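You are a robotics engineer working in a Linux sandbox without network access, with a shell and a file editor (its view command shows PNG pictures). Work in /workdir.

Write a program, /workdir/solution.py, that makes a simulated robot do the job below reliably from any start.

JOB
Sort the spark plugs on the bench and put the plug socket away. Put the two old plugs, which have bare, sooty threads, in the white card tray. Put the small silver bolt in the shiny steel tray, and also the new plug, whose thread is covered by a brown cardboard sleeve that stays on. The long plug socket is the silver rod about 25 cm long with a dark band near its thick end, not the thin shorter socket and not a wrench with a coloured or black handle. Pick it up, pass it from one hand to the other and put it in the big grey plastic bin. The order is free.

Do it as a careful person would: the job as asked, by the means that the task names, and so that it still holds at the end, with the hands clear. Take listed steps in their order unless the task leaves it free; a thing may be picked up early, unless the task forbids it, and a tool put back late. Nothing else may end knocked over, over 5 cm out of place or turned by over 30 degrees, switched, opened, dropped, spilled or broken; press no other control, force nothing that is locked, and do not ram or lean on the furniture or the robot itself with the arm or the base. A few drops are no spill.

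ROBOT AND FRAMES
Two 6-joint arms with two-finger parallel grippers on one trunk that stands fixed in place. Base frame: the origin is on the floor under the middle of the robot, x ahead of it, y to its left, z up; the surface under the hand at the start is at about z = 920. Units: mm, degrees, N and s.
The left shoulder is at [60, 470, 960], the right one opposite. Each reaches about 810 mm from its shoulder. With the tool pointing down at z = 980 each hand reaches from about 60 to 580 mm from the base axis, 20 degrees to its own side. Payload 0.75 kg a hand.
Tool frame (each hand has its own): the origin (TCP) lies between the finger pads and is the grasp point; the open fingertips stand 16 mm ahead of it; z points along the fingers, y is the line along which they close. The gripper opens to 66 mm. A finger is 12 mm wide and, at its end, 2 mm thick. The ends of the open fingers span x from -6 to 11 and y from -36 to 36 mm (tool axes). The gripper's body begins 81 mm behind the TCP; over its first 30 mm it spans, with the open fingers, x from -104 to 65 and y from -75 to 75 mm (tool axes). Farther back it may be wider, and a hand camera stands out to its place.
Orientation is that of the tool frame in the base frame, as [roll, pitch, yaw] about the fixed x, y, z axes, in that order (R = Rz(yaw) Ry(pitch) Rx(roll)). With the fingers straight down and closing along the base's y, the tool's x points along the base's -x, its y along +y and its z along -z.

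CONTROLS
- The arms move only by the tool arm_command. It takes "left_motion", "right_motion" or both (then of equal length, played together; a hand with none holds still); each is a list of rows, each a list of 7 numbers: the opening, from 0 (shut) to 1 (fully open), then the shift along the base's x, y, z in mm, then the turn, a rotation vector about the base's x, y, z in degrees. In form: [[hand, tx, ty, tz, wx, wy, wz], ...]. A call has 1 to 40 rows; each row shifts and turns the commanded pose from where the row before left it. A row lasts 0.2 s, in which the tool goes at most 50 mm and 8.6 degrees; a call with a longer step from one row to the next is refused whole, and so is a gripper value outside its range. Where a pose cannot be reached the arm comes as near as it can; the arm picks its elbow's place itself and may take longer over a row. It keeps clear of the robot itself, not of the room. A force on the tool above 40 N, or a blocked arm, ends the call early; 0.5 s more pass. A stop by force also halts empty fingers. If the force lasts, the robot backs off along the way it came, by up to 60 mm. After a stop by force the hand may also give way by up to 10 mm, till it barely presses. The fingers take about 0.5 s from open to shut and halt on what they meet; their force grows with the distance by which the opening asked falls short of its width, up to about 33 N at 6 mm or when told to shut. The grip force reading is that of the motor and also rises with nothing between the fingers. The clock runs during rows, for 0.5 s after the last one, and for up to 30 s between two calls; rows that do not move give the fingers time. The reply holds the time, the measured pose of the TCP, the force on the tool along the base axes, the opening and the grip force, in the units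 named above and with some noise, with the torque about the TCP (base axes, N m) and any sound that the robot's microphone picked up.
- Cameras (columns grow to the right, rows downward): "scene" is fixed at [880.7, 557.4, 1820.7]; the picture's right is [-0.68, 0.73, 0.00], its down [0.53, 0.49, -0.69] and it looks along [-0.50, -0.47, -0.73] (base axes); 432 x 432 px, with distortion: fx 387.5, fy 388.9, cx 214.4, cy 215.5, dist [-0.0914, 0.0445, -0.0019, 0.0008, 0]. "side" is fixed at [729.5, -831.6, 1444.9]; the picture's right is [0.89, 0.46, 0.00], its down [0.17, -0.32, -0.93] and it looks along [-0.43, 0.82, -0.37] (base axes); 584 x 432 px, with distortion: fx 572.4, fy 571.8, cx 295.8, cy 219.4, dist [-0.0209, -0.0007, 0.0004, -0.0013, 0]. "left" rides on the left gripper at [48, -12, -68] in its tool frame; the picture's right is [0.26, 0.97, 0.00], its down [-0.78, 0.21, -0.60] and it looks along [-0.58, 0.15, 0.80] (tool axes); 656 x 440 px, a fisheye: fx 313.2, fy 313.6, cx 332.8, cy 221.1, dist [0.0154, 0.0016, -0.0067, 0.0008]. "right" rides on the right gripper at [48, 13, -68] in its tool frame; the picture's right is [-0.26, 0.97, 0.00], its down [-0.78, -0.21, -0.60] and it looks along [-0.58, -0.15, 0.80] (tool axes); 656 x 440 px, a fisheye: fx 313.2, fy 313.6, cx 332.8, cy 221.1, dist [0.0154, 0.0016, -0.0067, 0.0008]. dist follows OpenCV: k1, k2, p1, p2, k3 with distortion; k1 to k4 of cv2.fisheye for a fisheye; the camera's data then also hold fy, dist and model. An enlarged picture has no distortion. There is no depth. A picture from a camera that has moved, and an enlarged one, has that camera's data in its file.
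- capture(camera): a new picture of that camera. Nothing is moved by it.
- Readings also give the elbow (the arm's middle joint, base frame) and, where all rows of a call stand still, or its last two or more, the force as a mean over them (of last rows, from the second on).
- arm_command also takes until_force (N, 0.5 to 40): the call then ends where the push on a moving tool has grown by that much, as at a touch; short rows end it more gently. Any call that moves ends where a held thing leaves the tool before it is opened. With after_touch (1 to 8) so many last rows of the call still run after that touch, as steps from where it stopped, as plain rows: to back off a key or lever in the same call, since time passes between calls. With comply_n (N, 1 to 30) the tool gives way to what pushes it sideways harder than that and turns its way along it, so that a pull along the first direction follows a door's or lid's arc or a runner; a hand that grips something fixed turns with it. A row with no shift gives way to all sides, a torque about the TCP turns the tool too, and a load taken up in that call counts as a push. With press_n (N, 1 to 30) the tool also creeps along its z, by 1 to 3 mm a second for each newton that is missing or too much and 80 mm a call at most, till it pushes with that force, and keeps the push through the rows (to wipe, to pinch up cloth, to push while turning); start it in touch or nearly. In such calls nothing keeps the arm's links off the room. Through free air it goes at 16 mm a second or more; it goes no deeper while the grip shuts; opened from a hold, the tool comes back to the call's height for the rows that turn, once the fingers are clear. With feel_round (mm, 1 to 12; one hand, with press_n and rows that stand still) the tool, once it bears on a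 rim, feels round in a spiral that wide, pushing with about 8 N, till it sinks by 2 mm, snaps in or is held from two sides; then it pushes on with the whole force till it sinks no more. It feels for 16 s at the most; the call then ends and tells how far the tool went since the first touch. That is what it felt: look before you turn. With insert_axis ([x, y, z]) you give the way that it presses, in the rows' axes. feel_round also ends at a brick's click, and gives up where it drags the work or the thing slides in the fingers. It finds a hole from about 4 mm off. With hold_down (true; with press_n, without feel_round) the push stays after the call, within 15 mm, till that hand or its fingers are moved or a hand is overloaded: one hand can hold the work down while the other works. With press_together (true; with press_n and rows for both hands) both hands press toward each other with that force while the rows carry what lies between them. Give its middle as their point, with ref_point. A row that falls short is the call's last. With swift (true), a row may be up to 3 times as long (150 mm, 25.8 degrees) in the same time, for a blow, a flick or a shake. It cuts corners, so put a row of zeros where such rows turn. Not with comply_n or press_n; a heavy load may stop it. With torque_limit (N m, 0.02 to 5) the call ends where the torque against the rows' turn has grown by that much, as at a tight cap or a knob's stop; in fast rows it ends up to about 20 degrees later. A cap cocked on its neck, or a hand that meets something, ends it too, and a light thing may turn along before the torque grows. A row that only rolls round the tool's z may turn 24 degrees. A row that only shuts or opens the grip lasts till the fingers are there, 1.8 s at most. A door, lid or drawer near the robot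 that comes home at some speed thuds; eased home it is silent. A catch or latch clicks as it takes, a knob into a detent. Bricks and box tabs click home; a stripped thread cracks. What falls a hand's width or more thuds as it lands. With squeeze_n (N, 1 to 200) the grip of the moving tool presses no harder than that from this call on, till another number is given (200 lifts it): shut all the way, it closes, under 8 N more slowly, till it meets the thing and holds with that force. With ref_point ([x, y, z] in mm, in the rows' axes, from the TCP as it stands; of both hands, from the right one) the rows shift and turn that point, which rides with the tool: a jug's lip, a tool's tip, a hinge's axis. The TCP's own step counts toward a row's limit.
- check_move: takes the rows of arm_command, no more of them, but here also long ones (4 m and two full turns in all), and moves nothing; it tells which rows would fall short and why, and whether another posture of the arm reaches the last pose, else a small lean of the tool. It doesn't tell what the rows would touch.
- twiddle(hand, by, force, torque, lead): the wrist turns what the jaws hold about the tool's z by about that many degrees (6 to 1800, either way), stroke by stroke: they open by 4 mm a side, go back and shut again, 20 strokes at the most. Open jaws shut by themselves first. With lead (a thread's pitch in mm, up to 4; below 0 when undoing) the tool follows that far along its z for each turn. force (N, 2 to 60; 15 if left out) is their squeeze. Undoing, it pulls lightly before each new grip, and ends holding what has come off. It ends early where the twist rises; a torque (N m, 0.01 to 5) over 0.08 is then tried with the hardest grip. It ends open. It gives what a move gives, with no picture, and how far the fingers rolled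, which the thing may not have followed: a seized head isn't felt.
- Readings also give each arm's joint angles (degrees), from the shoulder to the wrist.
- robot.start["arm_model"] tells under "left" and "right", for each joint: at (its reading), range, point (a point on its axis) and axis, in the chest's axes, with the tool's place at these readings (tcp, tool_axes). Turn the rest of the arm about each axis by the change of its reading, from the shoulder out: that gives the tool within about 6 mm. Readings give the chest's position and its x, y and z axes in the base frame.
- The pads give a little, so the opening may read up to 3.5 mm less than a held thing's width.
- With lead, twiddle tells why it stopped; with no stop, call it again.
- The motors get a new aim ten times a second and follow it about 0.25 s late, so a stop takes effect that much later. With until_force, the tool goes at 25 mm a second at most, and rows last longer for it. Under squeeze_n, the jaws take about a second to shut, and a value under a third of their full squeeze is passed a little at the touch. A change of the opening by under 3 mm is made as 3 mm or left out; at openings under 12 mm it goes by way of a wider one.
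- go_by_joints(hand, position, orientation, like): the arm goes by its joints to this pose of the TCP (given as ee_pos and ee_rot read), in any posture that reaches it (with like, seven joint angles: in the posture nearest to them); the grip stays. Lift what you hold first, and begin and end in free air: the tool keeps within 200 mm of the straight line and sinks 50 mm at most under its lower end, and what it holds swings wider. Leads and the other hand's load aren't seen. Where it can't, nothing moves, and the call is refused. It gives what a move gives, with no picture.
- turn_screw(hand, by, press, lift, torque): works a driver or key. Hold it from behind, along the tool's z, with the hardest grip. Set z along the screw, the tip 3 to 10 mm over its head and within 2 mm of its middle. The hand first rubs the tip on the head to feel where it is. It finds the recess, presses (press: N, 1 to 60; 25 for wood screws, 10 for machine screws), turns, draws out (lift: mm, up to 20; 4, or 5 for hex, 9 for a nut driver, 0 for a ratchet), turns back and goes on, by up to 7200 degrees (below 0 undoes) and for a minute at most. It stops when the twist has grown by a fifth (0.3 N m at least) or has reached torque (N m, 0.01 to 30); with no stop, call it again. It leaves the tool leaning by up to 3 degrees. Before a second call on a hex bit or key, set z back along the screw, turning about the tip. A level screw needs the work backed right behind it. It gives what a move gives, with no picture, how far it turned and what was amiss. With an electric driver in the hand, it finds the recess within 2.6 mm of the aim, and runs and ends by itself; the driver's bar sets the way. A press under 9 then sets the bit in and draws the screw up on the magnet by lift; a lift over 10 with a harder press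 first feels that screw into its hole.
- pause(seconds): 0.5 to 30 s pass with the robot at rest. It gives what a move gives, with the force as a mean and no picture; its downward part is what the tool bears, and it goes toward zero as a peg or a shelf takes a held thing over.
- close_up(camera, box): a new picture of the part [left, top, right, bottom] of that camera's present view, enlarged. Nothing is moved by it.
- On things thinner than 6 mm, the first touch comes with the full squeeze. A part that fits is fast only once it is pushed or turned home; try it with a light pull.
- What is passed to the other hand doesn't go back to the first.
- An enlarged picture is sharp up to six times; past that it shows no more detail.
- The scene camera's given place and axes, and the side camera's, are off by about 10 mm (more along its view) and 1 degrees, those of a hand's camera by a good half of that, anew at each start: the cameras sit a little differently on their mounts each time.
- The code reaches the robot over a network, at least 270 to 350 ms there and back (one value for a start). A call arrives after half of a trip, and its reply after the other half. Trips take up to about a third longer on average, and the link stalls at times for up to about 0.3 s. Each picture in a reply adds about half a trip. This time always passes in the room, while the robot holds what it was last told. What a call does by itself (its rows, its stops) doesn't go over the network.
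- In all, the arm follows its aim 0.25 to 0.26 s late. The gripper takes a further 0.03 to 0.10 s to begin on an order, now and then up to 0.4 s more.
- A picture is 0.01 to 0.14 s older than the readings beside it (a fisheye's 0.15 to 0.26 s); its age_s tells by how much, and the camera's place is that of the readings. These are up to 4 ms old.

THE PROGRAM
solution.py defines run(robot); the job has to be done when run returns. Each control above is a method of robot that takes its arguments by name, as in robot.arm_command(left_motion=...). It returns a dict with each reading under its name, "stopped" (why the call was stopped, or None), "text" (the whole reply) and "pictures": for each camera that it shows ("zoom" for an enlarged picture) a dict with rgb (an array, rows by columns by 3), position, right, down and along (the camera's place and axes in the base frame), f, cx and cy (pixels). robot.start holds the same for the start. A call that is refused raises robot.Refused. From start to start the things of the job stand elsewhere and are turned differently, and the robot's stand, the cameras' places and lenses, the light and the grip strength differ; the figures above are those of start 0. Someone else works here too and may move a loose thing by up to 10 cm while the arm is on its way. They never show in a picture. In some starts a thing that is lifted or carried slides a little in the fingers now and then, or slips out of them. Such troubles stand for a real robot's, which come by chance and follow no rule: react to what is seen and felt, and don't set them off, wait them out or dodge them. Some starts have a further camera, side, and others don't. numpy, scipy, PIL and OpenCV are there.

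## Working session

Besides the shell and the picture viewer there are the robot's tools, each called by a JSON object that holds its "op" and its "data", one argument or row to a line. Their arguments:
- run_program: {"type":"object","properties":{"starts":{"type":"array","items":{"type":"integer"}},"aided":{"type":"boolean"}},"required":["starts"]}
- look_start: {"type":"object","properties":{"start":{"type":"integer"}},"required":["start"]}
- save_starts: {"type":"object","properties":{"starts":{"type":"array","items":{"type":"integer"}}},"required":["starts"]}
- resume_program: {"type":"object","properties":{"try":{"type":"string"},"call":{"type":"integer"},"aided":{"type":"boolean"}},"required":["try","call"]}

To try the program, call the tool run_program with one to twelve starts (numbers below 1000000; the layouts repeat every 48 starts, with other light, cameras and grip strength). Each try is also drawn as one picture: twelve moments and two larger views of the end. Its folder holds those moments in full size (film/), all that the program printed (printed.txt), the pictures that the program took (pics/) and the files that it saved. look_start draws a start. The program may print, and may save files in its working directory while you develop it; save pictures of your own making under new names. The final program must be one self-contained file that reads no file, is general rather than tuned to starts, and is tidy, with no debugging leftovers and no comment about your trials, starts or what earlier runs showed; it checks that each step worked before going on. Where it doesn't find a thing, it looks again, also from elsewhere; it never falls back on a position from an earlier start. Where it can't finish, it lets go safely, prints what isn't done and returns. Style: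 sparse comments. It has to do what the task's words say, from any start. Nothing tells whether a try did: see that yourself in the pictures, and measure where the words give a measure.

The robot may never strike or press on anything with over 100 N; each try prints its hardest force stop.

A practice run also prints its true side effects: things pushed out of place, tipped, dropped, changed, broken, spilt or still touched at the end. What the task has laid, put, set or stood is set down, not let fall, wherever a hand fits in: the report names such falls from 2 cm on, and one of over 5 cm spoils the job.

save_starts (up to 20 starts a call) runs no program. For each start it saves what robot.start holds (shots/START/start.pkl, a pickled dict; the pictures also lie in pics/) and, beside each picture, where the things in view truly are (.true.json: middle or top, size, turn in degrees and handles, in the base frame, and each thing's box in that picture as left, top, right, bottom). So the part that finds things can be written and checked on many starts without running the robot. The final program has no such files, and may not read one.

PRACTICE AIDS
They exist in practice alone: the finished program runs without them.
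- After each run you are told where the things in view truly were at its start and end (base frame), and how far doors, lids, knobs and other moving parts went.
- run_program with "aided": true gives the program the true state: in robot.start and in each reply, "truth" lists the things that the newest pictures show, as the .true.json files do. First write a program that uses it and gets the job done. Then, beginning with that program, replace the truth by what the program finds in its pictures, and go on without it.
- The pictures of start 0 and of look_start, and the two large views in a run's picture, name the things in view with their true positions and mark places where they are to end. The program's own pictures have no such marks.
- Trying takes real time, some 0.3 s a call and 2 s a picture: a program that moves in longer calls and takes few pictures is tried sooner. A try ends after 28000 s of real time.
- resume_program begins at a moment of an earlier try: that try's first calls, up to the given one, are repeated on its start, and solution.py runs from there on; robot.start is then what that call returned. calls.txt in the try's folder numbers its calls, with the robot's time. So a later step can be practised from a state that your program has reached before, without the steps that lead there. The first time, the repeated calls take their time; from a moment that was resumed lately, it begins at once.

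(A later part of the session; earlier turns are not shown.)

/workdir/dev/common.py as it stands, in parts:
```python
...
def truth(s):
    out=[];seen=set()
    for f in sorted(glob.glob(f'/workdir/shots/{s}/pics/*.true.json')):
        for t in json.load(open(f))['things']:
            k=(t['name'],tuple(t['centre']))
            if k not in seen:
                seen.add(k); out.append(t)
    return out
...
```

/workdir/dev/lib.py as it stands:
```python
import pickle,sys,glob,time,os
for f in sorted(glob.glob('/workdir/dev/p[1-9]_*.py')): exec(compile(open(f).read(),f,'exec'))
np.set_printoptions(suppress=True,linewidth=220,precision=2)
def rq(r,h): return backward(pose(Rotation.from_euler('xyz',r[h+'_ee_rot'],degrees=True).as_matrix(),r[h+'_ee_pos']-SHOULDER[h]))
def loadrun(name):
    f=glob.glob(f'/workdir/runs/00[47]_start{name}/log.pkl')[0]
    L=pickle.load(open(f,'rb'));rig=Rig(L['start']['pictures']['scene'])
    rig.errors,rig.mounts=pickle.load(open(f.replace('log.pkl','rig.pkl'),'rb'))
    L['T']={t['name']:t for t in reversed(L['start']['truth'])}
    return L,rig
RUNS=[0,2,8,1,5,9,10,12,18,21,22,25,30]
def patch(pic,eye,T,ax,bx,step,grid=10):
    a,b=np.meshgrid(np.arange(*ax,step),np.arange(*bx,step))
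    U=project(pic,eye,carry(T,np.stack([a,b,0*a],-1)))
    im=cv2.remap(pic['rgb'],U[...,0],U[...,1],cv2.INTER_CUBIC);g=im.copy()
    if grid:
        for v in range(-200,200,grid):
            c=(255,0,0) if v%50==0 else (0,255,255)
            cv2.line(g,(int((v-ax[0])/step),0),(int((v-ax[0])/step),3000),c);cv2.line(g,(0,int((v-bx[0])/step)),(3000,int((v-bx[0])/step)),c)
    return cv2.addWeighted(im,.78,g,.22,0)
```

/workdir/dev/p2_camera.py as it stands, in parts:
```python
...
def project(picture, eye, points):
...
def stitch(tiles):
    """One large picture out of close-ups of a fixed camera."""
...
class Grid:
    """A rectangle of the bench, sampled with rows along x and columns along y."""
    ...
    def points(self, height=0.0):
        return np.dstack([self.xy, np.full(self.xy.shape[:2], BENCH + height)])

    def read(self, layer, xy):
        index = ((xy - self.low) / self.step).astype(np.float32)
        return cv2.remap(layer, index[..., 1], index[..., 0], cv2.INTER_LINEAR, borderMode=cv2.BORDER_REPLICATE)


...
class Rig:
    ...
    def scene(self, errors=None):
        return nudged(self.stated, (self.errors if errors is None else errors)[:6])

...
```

```bash
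cd /workdir/dev; cat p2_camera.py
```

```text
# ---------------------------------------------------------------- pictures

def blur(image, sigma):
    return cv2.GaussianBlur(image, (0, 0), sigma)


def shrunk(mask, size):
    return cv2.erode(mask.astype(np.uint8), np.ones((size, size))) > 0


def stated_pose(picture):
    axes = np.stack([picture['right'], picture['down'], picture['along']], 1)
    return pose(Rotation.from_matrix(axes).as_matrix(), picture['position'])


def project(picture, eye, points):
    d = (np.asarray(points, float) - eye[:3, 3]) @ eye[:3, :3]
    x, y, z = d[..., 0], d[..., 1], d[..., 2]
    k = picture.get('dist')
    if picture.get('model') == 'fisheye':
        r = np.hypot(x, y) + 1e-9
        angle = np.arctan2(r, z)
        t = np.minimum(angle ** 2, 1.7)
        gain = angle * (1 + t * (k[0] + t * (k[1] + t * (k[2] + t * k[3])))) / r
        u, v = x * gain, y * gain
    else:
        u, v = x / np.maximum(z, 1), y / np.maximum(z, 1)
        if k is not None:
            t = np.minimum(u * u + v * v, 1)
            gain = 1 + t * (k[0] + t * (k[1] + t * k[4]))
            u, v = (u * gain + 2 * k[2] * u * v + k[3] * (t + 2 * u * u),
                    v * gain + 2 * k[3] * u * v + k[2] * (t + 2 * v * v))
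    pixels = np.stack([picture['f'] * u + picture['cx'], picture.get('fy', picture['f']) * v + picture['cy']], -1)
    return np.clip(pixels, -2e4, 2e4).astype(np.float32)


def stitch(tiles):
    """One large picture out of close-ups of a fixed camera."""
    f = float(np.median([t['f'] for t in tiles]))
    corners = np.array([(np.array([[0, 0], t['rgb'].shape[1::-1]]) - [t['cx'], t['cy']]) * f / t['f'] for t in tiles])
    low = corners.min((0, 1))
    size = tuple(int(n) for n in corners.max((0, 1)) - low)
    total = np.zeros(size[::-1] + (4,), np.float32)
    for tile, (corner, _) in zip(tiles, corners):
        layer = np.dstack([tile['rgb'], np.ones(tile['rgb'].shape[:2])]).astype(np.float32)
        total += cv2.warpAffine(layer, np.c_[np.eye(2) * f / tile['f'], corner - low], size)
    rgb = (total[..., :3] / np.maximum(total[..., 3:], 1e-3)).astype(np.uint8)
    return {'rgb': rgb, 'f': f, 'cx': -low[0], 'cy': -low[1], 'covered': total[..., 3] > 0.5}


class Grid:
    """A rectangle of the bench, sampled with rows along x and columns along y."""

    def __init__(self, low, high, step):
        self.low, self.step = np.array(low, float), step
        axes = [np.arange(a, b, step) for a, b in zip(low, high)]
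        self.xy = np.stack(np.meshgrid(*axes, indexing='ij'), -1)

    def points(self, height=0.0):
        return np.dstack([self.xy, np.full(self.xy.shape[:2], BENCH + height)])

    def read(self, layer, xy):
        index = ((xy - self.low) / self.step).astype(np.float32)
        return cv2.remap(layer, index[..., 1], index[..., 0], cv2.INTER_LINEAR, borderMode=cv2.BORDER_REPLICATE)


class View:
    """A picture with its camera's pose, as brightness, yellowness and redness relative to the bench's wood."""

    def __init__(self, picture, eye, hidden=()):
        self.picture, self.eye = picture, eye
        rgb = np.log(blur(picture['rgb'].astype(np.float32), 0.7) + 6)
        rows, columns = np.indices(rgb.shape[:2])
        self.seen = np.array(picture.get('covered', rows >= 0), np.uint8)
        if picture.get('model') == 'fisheye':
            self.seen[np.hypot(columns - picture['cx'], rows - picture['cy']) > 1.04 * picture['f']] = 0
        for part in hidden:
            ahead = part[(part - eye[:3, 3]) @ eye[:3, 2] > 3]
            if len(ahead) > 2:
                cv2.fillConvexPoly(self.seen, cv2.convexHull(self.pixels(ahead).astype(np.int32)), 0)
        light, yellow, red = rgb.mean(-1), rgb[..., 0] - rgb[..., 2], rgb[..., 0] - rgb[..., 1]
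        woody = (self.seen > 0) & (yellow > 0.15) & (red > -0.02) & (red < 0.65 * yellow) & (light > 3.9)
        if woody.sum() < 500:
            woody = rows >= 0
        for _ in range(2):
            tone = [np.median(layer[woody][::5]) for layer in (light, yellow, red)]
            woody &= yellow >= min(0.7 * tone[1], tone[1])
        scale = max(tone[1], 0.25)
        off_hue = red - tone[2] - (yellow - tone[1]) * tone[2] / scale
        self.colour = np.dstack([light - tone[0], (yellow - tone[1]) / scale, off_hue, self.seen]).astype(np.float32)
        self.tone = tone

    def pixels(self, points):
        return project(self.picture, self.eye, points)

    def flat(self, grid, height=0.0):
        """The picture laid on a level plane; its fourth layer tells what was seen."""
        points = grid.points(height)
        pixels = self.pixels(points)
        sheet = cv2.remap(self.colour, pixels[..., 0], pixels[..., 1], cv2.INTER_LINEAR)
        ray = points - self.eye[:3, 3]
        sheet[..., 3] *= (ray ** 2).sum(-1) < -4.5 * self.picture['f'] * ray[..., 2]
        return sheet


def wood_of(sheet):
    """How much each spot looks like bare bench, from 0 to 1."""
    light, yellow, off_hue = sheet[..., 0], sheet[..., 1], sheet[..., 2]
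    return (ramp(yellow, -0.6, -0.35) * ramp(light, -1.3, -0.9) * ramp(abs(off_hue), 0.16, 0.09)
            * ramp(yellow, 1.3, 0.9))


def grain_of(sheet, mask):
    """The wood's pattern as slopes along x and y, each scaled to its local strength."""
    weight = mask.astype(np.float32)

    def mean(layer, sigma):
        return blur(layer * weight, sigma) / (blur(weight, sigma) + 1e-4)

    pattern = mean(sheet[..., 0], 1.5) - mean(sheet[..., 0], 8)
    slopes = [g / np.sqrt(mean(g * g, 10) + 1e-6) for g in np.gradient(pattern)]
    return np.dstack(slopes) * shrunk(mask, 3)[..., None]


def ground_shift(points, centre):
    """How points laid on the bench move as the camera at centre shifts and turns."""
    ray = points - centre
    slide = np.zeros((len(points), 2, 3))
    slide[:, 0, 0] = slide[:, 1, 1] = 1
    slide[:, :, 2] = -ray[:, :2] / ray[:, 2:]
    return np.concatenate([slide, np.radians(np.cross(ray[:, None], slide))], 2)


def match_grain(view, chart, spread, rng):
    """Corrects a view's pose till its wood grain lies on the chart's; returns the fit and the points that share in it."""
    ahead = view.eye[:2, 3] + 130 * view.eye[:2, 2]
    grid = Grid(ahead - 340, ahead + 340, 2.0)
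    points = grid.points()

    def bare(sheet):
        return shrunk((wood_of(sheet) > 0.7) & (sheet[..., 3] > 0.99), 5)

    known = chart.flat(grid)
    known_bare, half = bare(known), 12
    known_grain = grain_of(known, known_bare)
    for reach in (int(10 + 7 * spread[3]), 7):
        sheet = view.flat(grid)
        mask = bare(sheet)
        grain, padded = grain_of(sheet, mask), np.pad(known_grain, ((reach, reach), (reach, reach), (0, 0)))
        starts = range(0, len(mask) - 2 * half, 16)
        cells = [(i, j) for i in starts for j in starts if mask[i:i + 2 * half, j:j + 2 * half].mean() > 0.35]
        if len(cells) < 5:
            return 0.0, None
        size = 2 * (half + reach)
        fits = np.array([cv2.matchTemplate(padded[i:i + size, j:j + size], grain[i:i + 2 * half, j:j + 2 * half],
                                           cv2.TM_CCORR) for i, j in cells]) / (8 * half ** 2)
        fits = np.pad(fits, ((0, 0), (1, 1), (1, 1)))
        shift = ground_shift(np.array([points[i + half, j + half] for i, j in cells]), view.eye[:3, 3]) / grid.step

        def score(X):
            index = np.rint(X @ shift.reshape(-1, 6).T).astype(int).reshape(len(X), -1, 2) + reach + 1
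            index = np.clip(index, 0, 2 * reach + 2)
            return fits[np.arange(len(cells)), index[..., 0], index[..., 1]].sum(1) - 0.05 * length(X / spread) ** 2

        seeds = rng.normal(size=(20000, 6)) * spread
        seeds = seeds[np.argsort(-in_batches(score, seeds))[:60]]
        view.eye = nudged(view.eye, evolve(score, seeds, spread / 2, rng, 14, 40)[0][0])
        spread = np.array([3, 3, 3, 0.7, 0.7, 0.7])
    for _ in range(4):
        sheet = view.flat(grid)
        mask = bare(sheet) & known_bare
        a, b = grain_of(sheet, mask), grain_of(known, mask)
        mask = shrunk(mask, 5)
        if mask.sum() < 1500:
            return 0.0, None
        slopes = np.stack([g[mask] for g in np.gradient((a + b) / 2, grid.step, axis=(0, 1))], -1)
        A = (slopes @ ground_shift(points[mask], view.eye[:3, 3])).reshape(-1, 6)
        miss = (a - b)[mask].ravel()
        weighted = A.T / (1 + miss ** 2)
        view.eye = nudged(view.eye, 1.4 * np.linalg.solve(weighted @ A + np.eye(6), weighted @ miss))
    return min(np.corrcoef(a[mask][:, k], b[mask][:, k])[0, 1] for k in (0, 1)), points[mask]


# ---------------------------------------------------------------- calibration

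def finger_edges():
    """Points on the outline of the open fingers' ends as the hand camera sees it, and the outline's direction."""
    points, ways = [], []
    for side in (1, -1):
        for a, b, count in (((-1.9, 33, 16), (-16.4, 36.9, -25), 10), ((7.9, 33, 16), (-1.9, 33, 16), 4),
                            ((13.5, 47.1, -12), (7.9, 35, 16), 8)):
            a, b = np.multiply(a, (1, side, 1)), np.multiply(b, (1, side, 1))
            points += list(np.linspace(a, b, count + 2)[1:-1])
            ways += [(b - a) * side / length(b - a)] * count
    return np.array(points), np.array(ways)


class Rig:
    """Where the hands and cameras truly are: their errors are fitted to all pictures matched so far."""
    SCENE_SPREAD = [10, 10, 10, 1, 1, 1]
    # joint zeros, the shoulder's place and turn, the camera's place and turn about the fingertips
    ARM_SPREAD = [0.7, 0.7, 0.7, 2, 2, 2, 2, 2, 2, 0.3, 0.3, 0.3, 0.6, 0.6, 1, 0.5, 0.5, 0.5]
    SPREAD = np.array(SCENE_SPREAD + 2 * ARM_SPREAD)

    def __init__(self, scene_picture):
        self.stated = stated_pose(scene_picture)
        self.errors = np.zeros(len(self.SPREAD))
        self.matches = {hand: [] for hand in SIDE}
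        self.mounts = {}
        for hand, s in SIDE.items():
            axes = [[0.256 * s, -0.7756, -0.577], [0.9667, 0.2054 * s, 0.1528 * s], [0, -0.5968, 0.8024]]
            self.mounts[hand] = pose(Rotation.from_matrix(axes).as_matrix(), [47.6, -12.5 * s, -68.1])

    def arm_errors(self, hand, errors=None):
        errors = self.errors if errors is None else errors
        return errors[6:24] if hand == 'left' else errors[24:]

    def scene(self, errors=None):
        return nudged(self.stated, (self.errors if errors is None else errors)[:6])

    def base(self, hand, errors=None):
        return nudged(pose(p=SHOULDER[hand]), self.arm_errors(hand, errors)[6:12])

    def tool(self, hand, q, errors=None):
        return self.base(hand, errors) @ forward(q + self.arm_errors(hand, errors)[:6])[0]

    def elbow(self, hand, q):
        return forward(q)[1] + SHOULDER[hand]

    def joints(self, hand, T):
        return backward(inverse(self.base(hand)) @ T) - self.arm_errors(hand)[:6]

    def eye(self, hand, q, errors=None):
        play = nudged(pose(p=PAD), self.arm_errors(hand, errors)[12:]) @ pose(p=-PAD)
        return self.tool(hand, q, errors) @ play @ self.mounts[hand]

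    def fit_mount(self, hand, pictures, rng):
        """Finds the camera's place on the hand from the outline of the open fingers; tells how well it shows."""
        light = blur(np.log(np.max([p['rgb'].mean(-1) for p in pictures], 0) + 10).astype(np.float32), 1.0)
        points, ways = finger_edges()

        def contrast(X, gap):
            u, ahead = (project(pictures[0], self.mounts[hand], p - X[:, None]) for p in (points, points + ways))
            normal = (ahead - u)[..., ::-1] * np.float32([-gap, gap]) / length(ahead - u)[..., None]
            outer, inner = (cv2.remap(light, v[..., 0], v[..., 1], cv2.INTER_LINEAR) for v in (u + normal, u - normal))
            return np.clip(np.exp(outer) - np.exp(inner), -30, 25 * gap).mean(1) / (25 * gap)

        seeds = rng.normal(size=(6000, 3)) * [6, 5, 9]
        seeds = seeds[np.argsort(-contrast(seeds, 5))[:10]]
        seeds, marks = evolve(lambda X: contrast(X, 3), seeds, np.array([1.5, 1.5, 2.5]), rng)
        found = evolve(lambda X: contrast(X, 1.2), seeds[:3], np.array([0.6, 0.6, 1.0]), rng)[0][0]
        if marks[0] > 0.45:
            self.mounts[hand] = shifted(self.mounts[hand], found)
        return marks[0]

    def misses(self, hand, errors):
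        q, from_hand, from_scene, slack = (np.array(column) for column in zip(*self.matches[hand]))

        def on_bench(eye, rays):
            centre = eye[..., None, :3, 3]
            rays = carry(eye, rays) - centre
            return centre[..., :2] + rays[..., :2] * (BENCH - centre[..., 2:]) / rays[..., 2:]

        return (on_bench(self.eye(hand, q, errors), from_hand) - on_bench(self.scene(errors), from_scene)) / slack

    def learn(self, hand, q, eye, scene, points, rng):
        """Takes in that the cameras at eye and scene both saw these bench points."""
        points = points[rng.choice(len(points), 16)]
        ray = points - eye[:3, 3]
        slack = 1.5 + 0.004 * length(ray) ** 2 / -ray[:, 2]
        self.matches[hand].append((q, carry(inverse(eye), points), carry(inverse(scene), points), slack[:, None]))

        def misses(errors):
            return np.concatenate([self.misses(h, errors).reshape(-1, 32) for h in SIDE if self.matches[h]])

        for _ in range(3):
            now = misses(self.errors)
            slopes = np.array([misses(self.errors + 0.01 * step) - now for step in np.diag(self.SPREAD)]) / 0.01
            trust = 1 / np.sqrt(1 + (now ** 2).mean(1, keepdims=True))
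            A, b = (slopes * trust).reshape(len(slopes), -1), (now * trust).ravel()
            self.errors -= self.SPREAD * np.linalg.solve(A @ A.T + np.eye(len(A)), A @ b + self.errors / self.SPREAD)
```

```bash
cd /workdir/dev; cat p3_things.py; cat t7.py; cat common.py
```

```text
# ---------------------------------------------------------------- shapes of the robot

def loft(near, far, spacing=17):
    """Points on the skin of a body between two rectangles (z, x0, x1, y0, y1) of the tool frame."""
    near, far = np.array(near, float), np.array(far, float)
    levels = np.linspace(near, far, int(np.ceil(abs(far[0] - near[0]) / spacing)) + 1)
    points = []
    for i, (z, x0, x1, y0, y1) in enumerate(levels):
        xs, ys = (np.linspace(a, b, int(np.ceil(abs(b - a) / spacing)) + 1) for a, b in ((x0, x1), (y0, y1)))
        points += [(x, y, z) for x in xs for y in ys if i == 0 or x in (x0, x1) or y in (y0, y1)]
    return np.array(points)


FINGER = [loft((16, -2, 8, 0, 2), (-12, -12, 15, 2, 15), 10), loft((-12, -12, 15, 2, 15), (-38, -29, 26, 2, 27), 14),
          loft((-48, -29, 26, 2, 27), (-73, -22, 17, 2, 25))]
BODY = [loft((-73, -22, 17, -76, 76), (-102, -26, 21, -76, 76)),
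        loft((-99, -42, 28, -55, 55), (-103, -42, 28, -55, 55), 24),
        loft((-66, 46, 58, -24, 24), (-92, 38, 65, -24, 24)),
        loft((-92, -110, -95, -25, 25), (-114, -120, -62, -25, 25)),
        loft((-125, -100, 12, -25, 25), (-140, -72, 25, -32, 32), 24),
        loft((-165, -42, 32, -36, 36), (-218, -32, 32, -36, 36), 24)]


def fingers(opening):
    return [(part + [0, opening / 2, 0]) * [1, side, 1] for part in FINGER for side in (1, -1)]


def block(T, half):
    return carry(T, np.array([(x, y, z) for x in (-1, 1) for y in (-1, 1) for z in (-1, 1)]) * half)


def arm_parts(hand, tool, elbow, opening):
    """Convex pieces that cover one arm."""
    cube = block(pose(), 36)
    wrist = tool[:3, 3] - WRIST * tool[:3, 2]
    links = [(SHOULDER[hand] - 60 * UP, elbow), (elbow, wrist)]
    return ([carry(tool, part) for part in fingers(opening) + BODY]
            + [np.concatenate([cube + a, cube + b]) for a, b in links])


# ---------------------------------------------------------------- what the things look like

def strip(start, end, offsets, step=4):
    return np.array([(s, d, 90) for s in np.arange(start, end + 0.1, step) for d in offsets], float)


def flanks(start, end, offset, step=6):
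    return strip(start, end, (-offset, offset), step)


def outline(half_x, half_y, corner=8, step=10):
    """Points (x, y, direction of the normal) on a rectangle's sides."""
    xs, ys = (np.linspace(corner - h, h - corner, int(2 * h / step)) for h in (half_x, half_y))
    return np.array([(x, s * half_y, 90) for x in xs for s in (-1, 1)] + [(s * half_x, y, 0) for y in ys for s in (-1, 1)])


def plug_marks(look, start, end):
    z = [7]
    return [('white', z, strip(-35, -11, (-2, 2)), 1), ('wood', z, strip(-7, 12, (-3, 0, 3)), -1),
            ('wood', z, strip(-43, -39, [0]), -0.3), (look, z, strip(start, end, (-3, 3)), 2),
            (look, z, flanks(start, end, 15), -0.7), (look, z, strip(-35, -11, [0]), -0.5),
            ('wood', z, np.r_[flanks(-42, -14, 10), flanks(-6, 42, 14)], 1), ('wood', z, strip(-54, 54, [0], 108), 0.4),
            ('edge', z, np.r_[flanks(-36, -10, 6), flanks(-5, 42, 8)], 1)]


def tray_marks(half_x, half_y, height, corner):
    top = [height]
    return [('grey', top, np.r_[outline(half_x - 5, half_y - 5, corner), outline(half_x - 25, half_y - 25)], 1),
            ('wood', [0, height], outline(half_x + 6, half_y + 6, corner), 1),
            ('edge', top, outline(half_x - 1, half_y - 1, corner), 1.5)]


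def bin_marks():
    rim = outline(116, 73.5)
    front = rim[:, 0] == 116
    notch = rim[front & (abs(rim[:, 1]) < 55)]
    return [('grey', [69, 125], np.r_[outline(109, 67, step=16), outline(80, 40, step=24)], 1),
            ('wood', [0, 125], outline(126, 83, step=16), 1), ('edge', [125], rim[~front], 2),
            ('edge', [125], notch, -0.4), ('edge', [69], notch, 0.4)]


class Kind:
    """size is half the length and half the width; marks are (look, heights, points, weight) in the thing's frame."""

    def __init__(self, name, size, height, marks, sure, home=None, hold=None):
        self.name, self.size, self.height, self.marks = name, np.array(size, float), height, marks
        self.sure, self.home, self.hold = sure, home, hold


WHITE_TRAY = Kind('white tray', (70, 45), 30, tray_marks(70, 45, 30, 6), 0.6)
STEEL_TRAY = Kind('steel tray', (75, 55), 25, tray_marks(75, 55, 25, 16), 0.6)
BIN = Kind('bin', (117.5, 75), 125, bin_marks(), 0.55)
OLD_PLUG = Kind('old plug', (46, 7.5), 7.5, plug_marks('dark', 24, 40), 0.6, WHITE_TRAY, (-20, -2, 12))
NEW_PLUG = Kind('new plug', (47, 7.5), 7.5, plug_marks('card', 18, 44), 0.6, STEEL_TRAY, (-20, -4, 0))
BOLT = Kind('bolt', (14, 4), 4.5, [
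    ('grey', [5], np.r_[strip(-11, 11, [0], 2), flanks(-11, -8, 2.5, 3)], 2), ('dark', [5], strip(-11, 11, [0]), -0.5),
    ('wood', [5], np.r_[flanks(-4, 14, 7.5, 3), flanks(-14, -6, 11, 4)], 1.2),
    ('wood', [5], strip(-19, 19, (-3, 3), 38), 0.8), ('wood', [5], outline(25, 17, 4), 0.8),
    ('edge', [5], flanks(-3, 12, 3.5, 3), 0.7)], 0.62, STEEL_TRAY, (-8, -5, -2))
SOCKET = Kind('plug socket', (125, 8), 9, [
    ('grey', [9], np.r_[strip(-115, 2, (-2, 2), 9), strip(68, 118, (-4, 4), 10)], 1.5),
    ('dark', [9], strip(14, 54, (-3, 3), 5), 1.2), ('dark', [9], np.r_[strip(-40, 0, [0], 8), strip(72, 112, [0], 8)], -0.7),
    ('wood', [9], np.r_[flanks(-95, 0, 13, 12), flanks(12, 120, 18, 12)], 1),
    ('wood', [9], strip(-136, 136, (-4, 4), 272), 0.6),
    ('edge', [9], np.r_[flanks(-98, 4, 6.5, 10), flanks(14, 120, 9.5, 10)], 1)], 0.6, BIN)


class Thing:
    def __init__(self, kind, place, score=1.0):
        self.kind, self.place, self.score = kind, np.array(place, float), score

    @property
    def frame(self):
        return pose(turn(2, self.place[2]), [*self.place[:2], BENCH])

    def outside(self, xy):
        """How far points lie outside the footprint; below zero within it."""
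        local = (np.asarray(xy) - self.place[:2]) @ self.frame[:2, :2]
        return (abs(local) - self.kind.size).max(-1)

    def hull(self, margin=0):
        half = np.r_[self.kind.size + margin, self.kind.height / 2 + margin]
        return block(shifted(self.frame, self.kind.height / 2 * UP), half)


class Evidence:
    """What several views together show on level planes over a grid, each look rated from -1 to 1."""

    def __init__(self, views, grid):
        self.views, self.grid, self.planes = views, grid, {}

    def plane(self, height):
        if height not in self.planes:
            total, seen = 0, 0
            for view in self.views:
                sheet = view.flat(self.grid, height)
                weight = shrunk(sheet[..., 3] > 0.9, 3)[..., None].astype(np.float32)
                total, seen = total + weight * self.looks(sheet), seen + weight
            layers = blur(total / np.maximum(seen, 1), 0.9)
            self.planes[height] = dict(zip(('wood', 'grey', 'white', 'dark', 'card', 'edge0', 'edge45'),
                                           cv2.split(layers)), seen=np.minimum(seen[..., 0], 1))
        return self.planes[height]

    def looks(self, sheet):
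        light, yellow = sheet[..., 0], sheet[..., 1]
        wood = wood_of(sheet)
        plain = ramp(yellow, -0.3, -0.6)
        grey = np.maximum(plain, ramp(light, -0.9, -1.3)) * ramp(yellow, -3.8, -3)
        around = blur(yellow * wood, 25 / self.grid.step) / (blur(wood, 25 / self.grid.step) + 0.05)
        card = ramp(yellow - around, 0.15, 0.5) * ramp(light, -0.75, -0.45) * ramp(abs(sheet[..., 2]), 0.25, 0.15)
        classes = [wood * (1 - 0.5 * card), grey, plain * ramp(light, -0.25, 0.1), ramp(light, -0.6, -1.2), card]
        gx, gy = np.gradient(blur(np.dstack([light, 0.35 * np.clip(yellow, -2, 0.8)]), 0.8), axis=(0, 1))
        xx, yy, xy = (gx * gx).sum(-1), (gy * gy).sum(-1), (gx * gy).sum(-1)
        strength = xx + yy + 0.05 ** 2
        return np.dstack([2 * c - 1 for c in classes] + [(xx - yy) / strength, 2 * xy / strength]).astype(np.float32)

    def rate(self, marks, places, coverage=False):
        angle = np.radians(places[:, 2:3])
        c, s = np.cos(angle), np.sin(angle)
        total = 0
        for look, heights, points, weight in marks:
            x, y = points[:, 0], points[:, 1]
            xy = np.stack([places[:, 0:1] + c * x - s * y, places[:, 1:2] + s * x + c * y], -1)
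            if coverage:
                value, weight = self.grid.read(self.plane(heights[-1])['seen'], xy), abs(weight)
            elif look == 'edge':
                plane, twice = self.plane(heights[0]), 2 * (angle + np.radians(points[:, 2]))
                value = self.grid.read(plane['edge0'], xy) * np.cos(twice) + self.grid.read(plane['edge45'], xy) * np.sin(twice)
            else:
                value = np.max([self.grid.read(self.plane(z)[look], xy) for z in heights], 0)
            total = total + weight * value.mean(1)
        return total / sum(abs(mark[3]) for mark in marks)


def spot(kind, views, low, high, rng, marks=None, count=3):
    """The likeliest places of a kind of thing with its middle between low and high, best first."""
    marks = marks or kind.marks
    reach = length(kind.size)
    step = 3.5 if kind.home is None else 1.5
    coarse = Evidence(views, Grid(np.subtract(low, reach + 15), np.add(high, reach + 15), step))
    plane = coarse.plane(marks[0][1][-1])
    xy = Grid(low, high, 2 * step).xy
    usable = coarse.grid.read(plane['wood'], xy) < 0.3
    near_wood = coarse.grid.read(blur(np.maximum(plane['wood'], 0), 60 / step), xy)
    if marks is kind.marks:
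        usable &= near_wood > 0.08
    angles = np.arange(0, 360 if kind.home or kind is BIN else 180, min(3.4 * step / np.radians(reach), 15))
    seeds = np.array(np.broadcast_arrays(xy[usable][:, None, 0], xy[usable][:, None, 1], angles)).reshape(3, -1).T
    if not len(seeds):
        return []
    for thinning, kept in ((5, 6000), (1, 600)):
        sparse = [(look, z, points[::thinning], weight) for look, z, points, weight in marks]
        seeds = seeds[np.argsort(-in_batches(lambda X: coarse.rate(sparse, X), seeds))[:kept]]
    spread = np.array([1.5 * step, 1.5 * step, 1.5 * step / np.radians(reach)])
    seeds = evolve(lambda X: coarse.rate(marks, X), apart(seeds, 8 * count, 10, 20), spread, rng)[0]
    found = []
    for seed in apart(seeds, count + 1, 12, 40):
        fine = Evidence(views, Grid(seed[:2] - reach - 25, seed[:2] + reach + 25, 0.8))
        best, score = evolve(lambda X: fine.rate(marks, X), [seed] * 2, spread / 2, rng, 12)
        thing = Thing(kind, best[0], score[0] / max(fine.rate(marks, best[:1], True)[0], 0.75))
        found.append(thing)
    found.sort(key=lambda thing: -thing.score)
    return [t for i, t in enumerate(found) if all(u.outside(t.place[:2]) > 3 for u in found[:i])][:count]


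def apart(places, count, distance, angle):
    """The first places that differ from each other by a distance or an angle."""
    kept = places[:1]
    for place in places[1:]:
        if len(kept) < count and ((length(kept[:, :2] - place[:2]) > distance)
                                  | (abs((kept[:, 2] - place[2] + 180) % 360 - 180) > angle)).all():
            kept = np.vstack([kept, place])
    return kept

exec(open('lib.py').read())
NAMES={OLD_PLUG:['old number 1 spark plug','old number 2 spark plug'],NEW_PLUG:['new spark plug'],BOLT:['coil bolt'],SOCKET:['long spark plug socket'],WHITE_TRAY:['white card tray'],STEEL_TRAY:['steel parts tray'],BIN:['parts bin']}
YAW={OLD_PLUG:90,NEW_PLUG:87,BOLT:90,SOCKET:90,WHITE_TRAY:0,STEEL_TRAY:0,BIN:-90}
def show(k,fs,T):
    o=[]
    for f in fs:
        t=min((T[n] for n in NAMES[k]),key=lambda t:length(f.place[:2]-t['centre'][:2]));d=length(f.place[:2]-t['centre'][:2])
        per=180 if k in(WHITE_TRAY,STEEL_TRAY) else 360
        a=(f.place[2]-t['yaw']-YAW[k]+per/2)%per-per/2
        o.append('%.2f(%d,%d)'%(f.score,d,a) if d<30 else '[%.2f]'%f.score)
    return k.name[:5]+' '+' '.join(o)
if __name__=='__main__':
  for s in RUNS:
    L,rig=loadrun(s);v=View(stitch(L['tiles']),rig.scene());rng=np.random.default_rng(0);t=time.time()
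    print(s,' | '.join(show(k,spot(k,[v],(250,-720),(790,720),rng,count=len(NAMES[k])+1),L['T']) for k in NAMES),'%.0fs'%(time.time()-t))
import pickle, json, glob, numpy as np, cv2, os
def load(s):
    return pickle.load(open(f'/workdir/shots/{s}/start.pkl','rb'))
def truth(s):
    out=[];seen=set()
    for f in sorted(glob.glob(f'/workdir/shots/{s}/pics/*.true.json')):
        for t in json.load(open(f))['things']:
            k=(t['name'],tuple(t['centre']))
            if k not in seen:
                seen.add(k); out.append(t)
    return out
def starts():
    return sorted(int(os.path.basename(d)) for d in glob.glob('/workdir/shots/*'))
```

```bash
cd /workdir/dev; cat base.py collect3.py tcal.py; ls /workdir/runs /workdir/runs/007_start10; python3 -c "
from common import *
for t in truth(10): print(t)
"
```

```text
import numpy as np, cv2
from scipy.spatial.transform import Rotation as Rot

BENCH = 920.0
SIGN = {'left': -1.0, 'right': 1.0}
SHOULDER = {'left': np.array([60., 470., 960.]), 'right': np.array([60., -470., 960.])}
def rx(a): return Rot.from_euler('x', a, degrees=True).as_matrix()
def ry(a): return Rot.from_euler('y', a, degrees=True).as_matrix()
def rz(a): return Rot.from_euler('z', a, degrees=True).as_matrix()
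def pose(R, p):
    T = np.eye(4); T[:3, :3] = R; T[:3, 3] = p; return T
def fk(hand, q):
    s = SIGN[hand]
    A = rz(s*q[0]); F = A @ ry(q[1]+q[2])
    w = SHOULDER[hand] + A @ ry(q[1]) @ [60, 0, 300] + F @ [0, 0, 300]
    R = F @ rz(s*q[3]) @ ry(q[4]) @ rz(s*q[5])
    return pose(R, w + 200*R[:, 2])
def ik(hand, T):
    s = SIGN[hand]
    w = T[:3, 3] - 200*T[:3, 2] - SHOULDER[hand]
    yaw = np.degrees(np.arctan2(w[1], w[0])); r = np.hypot(w[0], w[1]); d = np.linalg.norm(w)
    a = np.hypot(60, 300)
    if d > 603: return None
    el = np.degrees(np.arctan2(r, w[2]))
    up = el - np.degrees(np.arccos((a*a+d*d-9e4)/(2*a*d)))
    fo = el + np.degrees(np.arccos((9e4+d*d-a*a)/(600*d)))
    q2 = up - 11.31
    M = (rz(yaw) @ ry(fo)).T @ T[:3, :3]
    e = Rot.from_matrix(M).as_euler('ZYZ', degrees=True)
    return np.array([s*yaw, q2, fo-q2, s*e[0], e[1], s*e[2]])
def read_pose(r, hand):
    return pose(Rot.from_euler('xyz', r[hand+'_ee_rot'], degrees=True).as_matrix(), r[hand+'_ee_pos'])
def read_q(r, hand):
    return np.array(r[hand+'_joint angles'])[[0, 1, 3, 4, 5, 6]]
def cam_pose(c):
    R = np.stack([c['right'], c['down'], c['along']], 1)
    u, _, vt = np.linalg.svd(R)
    return pose(u @ vt, c['position'])
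def project(c, P, T=None):
    T = cam_pose(c) if T is None else T
    d = (np.asarray(P, float) - T[:3, 3]) @ T[:3, :3]
    x, y, z = d[..., 0], d[..., 1], d[..., 2]
    k = c.get('dist')
    if c.get('model') == 'fisheye':
        r = np.hypot(x, y) + 1e-9; t = np.arctan2(r, z); t2 = np.minimum(t*t, 2)
        g = t*(1+t2*(k[0]+t2*(k[1]+t2*(k[2]+t2*k[3]))))/r
        a, b = x*g, y*g
    else:
        z = np.maximum(z, 1e-3); a, b = x/z, y/z
        if k is not None:
            r2 = np.minimum(a*a+b*b, 1); g = 1+r2*(k[0]+r2*(k[1]+r2*k[4]))
            a, b = a*g+2*k[2]*a*b+k[3]*(r2+2*a*a), b*g+k[2]*(r2+2*b*b)+2*k[3]*a*b
    return np.stack([c['f']*a+c['cx'], c.get('fy', c['f'])*b+c['cy']], -1)
DOWN = ry(180)
def tool(p, yaw=0, tilt=0, heading=0):
    ax = np.array([np.sin(np.radians(heading)), -np.cos(np.radians(heading)), 0])
    return pose(Rot.from_rotvec(ax*tilt, degrees=True).as_matrix() @ rz(yaw) @ DOWN, p)

import pickle
def run(robot):
    st = robot.start
    log = {'start': st, 'tiles': [], 'moves': [], 'steps': []}
    cmd = {h: read_pose(st, h) for h in SIGN}
    def move(h, T, g=1.0, step=35, rest=2):
        d = T[:3, 3] - cmd[h][:3, 3]
        w = Rot.from_matrix(T[:3, :3] @ cmd[h][:3, :3].T).as_rotvec(degrees=True)
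        n = int(max(1, np.ceil(np.linalg.norm(d)/step), np.ceil(np.linalg.norm(w)/7)))
        rows = [[g, *(d/n), *(w/n)]]*n + [[g, 0, 0, 0, 0, 0, 0]]*rest
        r = robot.arm_command(**{h+'_motion': [[float(v) for v in x] for x in rows]})
        cmd[h] = T; r.pop('truth', None)
        return r
    for h in SIGN:
        move(h, tool([200, -470*SIGN[h], 1200]))
    c = st['pictures']['scene']
    G = np.stack(np.meshgrid(np.arange(270, 800, 20.), np.arange(-720, 720, 20.), [920.]), -1).reshape(-1, 3)
    U = project(c, G)
    for v in range(0, 432, 108):
        for u in range(0, 432, 108):
            if ((U[:, 0] > u) & (U[:, 0] < u+108) & (U[:, 1] > v) & (U[:, 1] < v+108)).sum() > 3:
                log['tiles'].append(robot.close_up(camera='scene', box=[max(u-3, 0), max(v-3, 0), min(u+111, 432), min(v+111, 432)])['pictures']['zoom'])
    TT = {t['name']: np.array(t['centre']) for t in st['truth']}
    def shot(h, T):
        if ik(h, T) is None: return
        r = move(h, T)
        p = robot.capture(camera=h)
        log['moves'].append(dict(hand=h, cmd=T, r=r, pic=p['pictures'][h], truth=p['truth']))
    def near(h, p, z, yaw=0):
        hd = np.degrees(np.arctan2(p[1]-SHOULDER[h][1], p[0]-60))
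        for tl in range(0, 50, 5):
            T = tool([p[0]-20, p[1], z], yaw, tl, hd); T[:3, 3] -= 0.7*tl*np.array([np.cos(np.radians(hd)), np.sin(np.radians(hd)), 0])
            q = ik(h, T)
            if q is not None and q[2] > 35: return shot(h, T)
    shot('right', tool([330, -330, 1200], 20))
    near('right', TT['parts bin'], 1160, 40)
    near('right', TT['old number 2 spark plug'], 1140)
    move('right', tool([200, -470, 1200]))
    shot('left', tool([330, 300, 1150], -20))
    near('left', TT['long spark plug socket'], 1040, 60)
    near('left', TT['steel parts tray'], 1020, -20)
    near('left', TT['new spark plug'], 1000)
    near('left', TT['coil bolt'], 1000, -20)
    near('left', TT['white card tray'], 1060, -40)
    move('left', tool([350, 400, 1100]))
    rng = np.random.default_rng(int(abs(c['position'][0])))
    T = tool([[420, 250, 1030], [500, 430, 1030], [520, 200, 1030], [330, 400, 1030]][rng.integers(4)], rng.uniform(-30, 30), rng.uniform(15, 35), -30)
    for k in range(16):
        if k: 
            T = T.copy(); T[:3, 3] += rng.normal(size=3)*rng.choice([2, 4, 9])
        r = move('left', T, rest=int(rng.integers(0, 3)))
        log['steps'].append((T, r))
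    log['steps'].append((T, robot.pause(seconds=3)))
    pickle.dump(log, open('log.pkl', 'wb'))
import pickle,sys,glob,time
exec(open('p1_geometry.py').read()+open('p2_camera.py').read())
np.set_printoptions(suppress=True,linewidth=220,precision=2)
def rq(r,h): return backward(pose(Rotation.from_euler('xyz',r[h+'_ee_rot'],degrees=True).as_matrix(),r[h+'_ee_pos']-SHOULDER[h]))
def calib(f,verbose=True):
    L=pickle.load(open(f,'rb'));rng=np.random.default_rng(0);t=time.time()
    rig=Rig(L['start']['pictures']['scene']);chart=View(stitch(L['tiles']),rig.scene())
    out=[];mk=[]
    for h in SIDE: mk.append(rig.fit_mount(h,[L['start']['pictures'][h]]+[m['pic'] for m in L['moves'] if m['hand']==h][:1],rng))
    for m in (L['moves'] if len(L['moves'])<12 else L['moves'][12:20]):
        h=m['hand'];q=rq(m['r'],h);v=View(m['pic'],rig.eye(h,q));e0=v.eye;chart.eye=rig.scene()
        sp=np.array([12,12,8,3,3,3.]) if len(rig.matches[h])<2 else np.array([5,5,4,1,1,1.])
        fit,pts=match_grain(v,chart,sp,rng)
        d=between(e0@inverse(rig.mounts[h]),v.eye@inverse(rig.mounts[h]))
        if fit>.4: rig.learn(h,q,v.eye,chart.eye,pts,rng)
        out.append('%s%.2f/%.1f/%.1f'%(h[0],fit,length(d[:3]),length(d[3:])))
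    chart.eye=rig.scene()
    if verbose: print(f.split('/')[2],np.round(mk,2),' '.join(out),'%.0fs'%(time.time()-t),np.round(chart.tone,2),np.round(v.tone,2))
    return L,rig,chart
if __name__=='__main__':
    for f in sorted(glob.glob('../runs/00[47]*/log.pkl')):
        L,rig,chart=calib(f)
        pickle.dump((rig.errors,rig.mounts),open(f.replace('log.pkl','rig.pkl'),'wb'))
/workdir/runs:
003_start0
004_start0
004_start2
004_start8
005_start2
006_start2
007_start1
007_start10
007_start12
007_start18
007_start21
007_start22
007_start25
007_start30
007_start5
007_start9

/workdir/runs/007_start10:
calls.txt
film
film.png
log.pkl
pics
printed.txt
rig.pkl
solution.py
{'name': 'old number 1 spark plug', 'centre': [365.0, 101.0, 927.0], 'size': [16.0, 15.0, 92.0], 'yaw': -90.0, 'tilt': 92, 'foot_top_z': [914.0, 940.0], 'box': [25, 60, 61, 140]}
{'name': 'white card tray', 'centre': [524.0, 141.0, 935.0], 'size': [140.0, 90.0, 30.0], 'yaw': 70.0, 'tilt': 0, 'foot_top_z': [920.0, 950.0], 'box': [35, 158, 74, 187]}
{'name': 'old number 2 spark plug', 'centre': [385.0, 31.0, 927.0], 'size': [16.0, 15.0, 92.0], 'yaw': -90.0, 'tilt': 92, 'foot_top_z': [914.0, 940.0], 'box': [-1, 73, 34, 149]}
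{'name': 'coil bolt', 'centre': [415.0, 184.0, 925.0], 'size': [12.0, 12.0, 27.0], 'yaw': -90.0, 'tilt': 81, 'foot_top_z': [916.0, 934.0], 'box': [78, 130, 97, 154]}
{'name': 'steel parts tray', 'centre': [541.0, 349.0, 932.0], 'size': [150.0, 110.0, 25.0], 'yaw': -5.0, 'tilt': 0, 'foot_top_z': [920.0, 945.0], 'box': [170, 199, 248, 299]}
{'name': 'new spark plug', 'centre': [365.0, 252.0, 927.0], 'size': [16.0, 15.0, 92.0], 'yaw': -87.0, 'tilt': 92, 'foot_top_z': [914.0, 940.0], 'box': [115, 65, 141, 126]}
{'name': 'long spark plug socket', 'centre': [429.0, 425.0, 929.0], 'size': [20.0, 19.0, 250.0], 'yaw': 0.0, 'tilt': 90, 'foot_top_z': [916.0, 943.0], 'box': [218, 170, 373, 217]}
{'name': 'parts bin', 'centre': [400.0, -82.0, 982.0], 'size': [150.0, 235.0, 125.0], 'yaw': 84.0, 'tilt': 0, 'foot_top_z': [920.0, 1045.0], 'handles': [[514.0, -94.0, 985.0]], 'box': [-25, 27, 47, 187]}
{'name': 'cardboard plug sleeve', 'centre': [397.0, 251.0, 929.0], 'size': [16.0, 16.0, 33.0], 'yaw': -87.0, 'tilt': 92, 'foot_top_z': [917.0, 940.0], 'box': [116, 119, 136, 153]}
{'name': 'number 2 plug box', 'centre': [610.0, -470.0, 932.0], 'size': [100.0, 25.0, 25.0], 'yaw': 80.0, 'tilt': 0, 'foot_top_z': [920.0, 945.0]}
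{'name': 'end flap', 'centre': [621.0, -408.0, 947.0], 'handles': [[622.0, -400.0, 949.0]], 'moves': 'turns', 'axis': [0.98, -0.17, 0.0], 'pivot': [619.0, -420.0, 945.0], 'now': 100.0, 'shut_open': [0.0, 170.0]}
{'name': 'cardboard plug sleeve', 'centre': [614.0, -304.0, 927.0], 'size': [16.0, 16.0, 33.0], 'yaw': -150.0, 'tilt': 90, 'foot_top_z': [917.0, 938.0]}
{'name': 'end flap', 'centre': [669.0, -403.0, 953.0], 'handles': [[667.0, -398.0, 959.0]], 'moves': 'turns', 'axis': [0.94, 0.34, 0.0], 'pivot': [673.0, -413.0, 945.0], 'now': 130.0, 'shut_open': [0.0, 170.0]}
{'name': 'cardboard plug sleeve', 'centre': [573.0, -230.0, 927.0], 'size': [16.0, 16.0, 33.0], 'yaw': -80.0, 'tilt': 90, 'foot_top_z': [917.0, 938.0]}
```

View /workdir/start0/pics/000_scene.png

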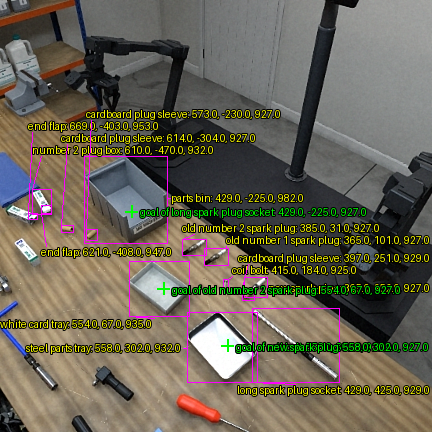

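```bash
cd /workdir/dev; cat > t8.py <<'E'
exec(open('lib.py').read())
ims=[]
for s in [10,18]:
    L,rig=loadrun(s);p=stitch(L['tiles'])
    g=Grid((230,-520),(760,640),0.8);U=project(p,rig.scene(),g.points(5))
    ims.append(cv2.remap(p['rgb'],U[...,0],U[...,1],cv2.INTER_CUBIC))
cv2.imwrite('m.png',np.vstack(ims)[...,::-1])
L,rig=loadrun(10)
ps=[m['pic']['rgb'] for m in L['moves']]
while len(ps)<9: ps.append(ps[0]*0)
cv2.imwrite('m0.png',np.vstack([np.hstack(ps[i:i+3]) for i in (0,3,6)])[...,::-1])
E
python3 t8.py
```

```text
(no output)
```

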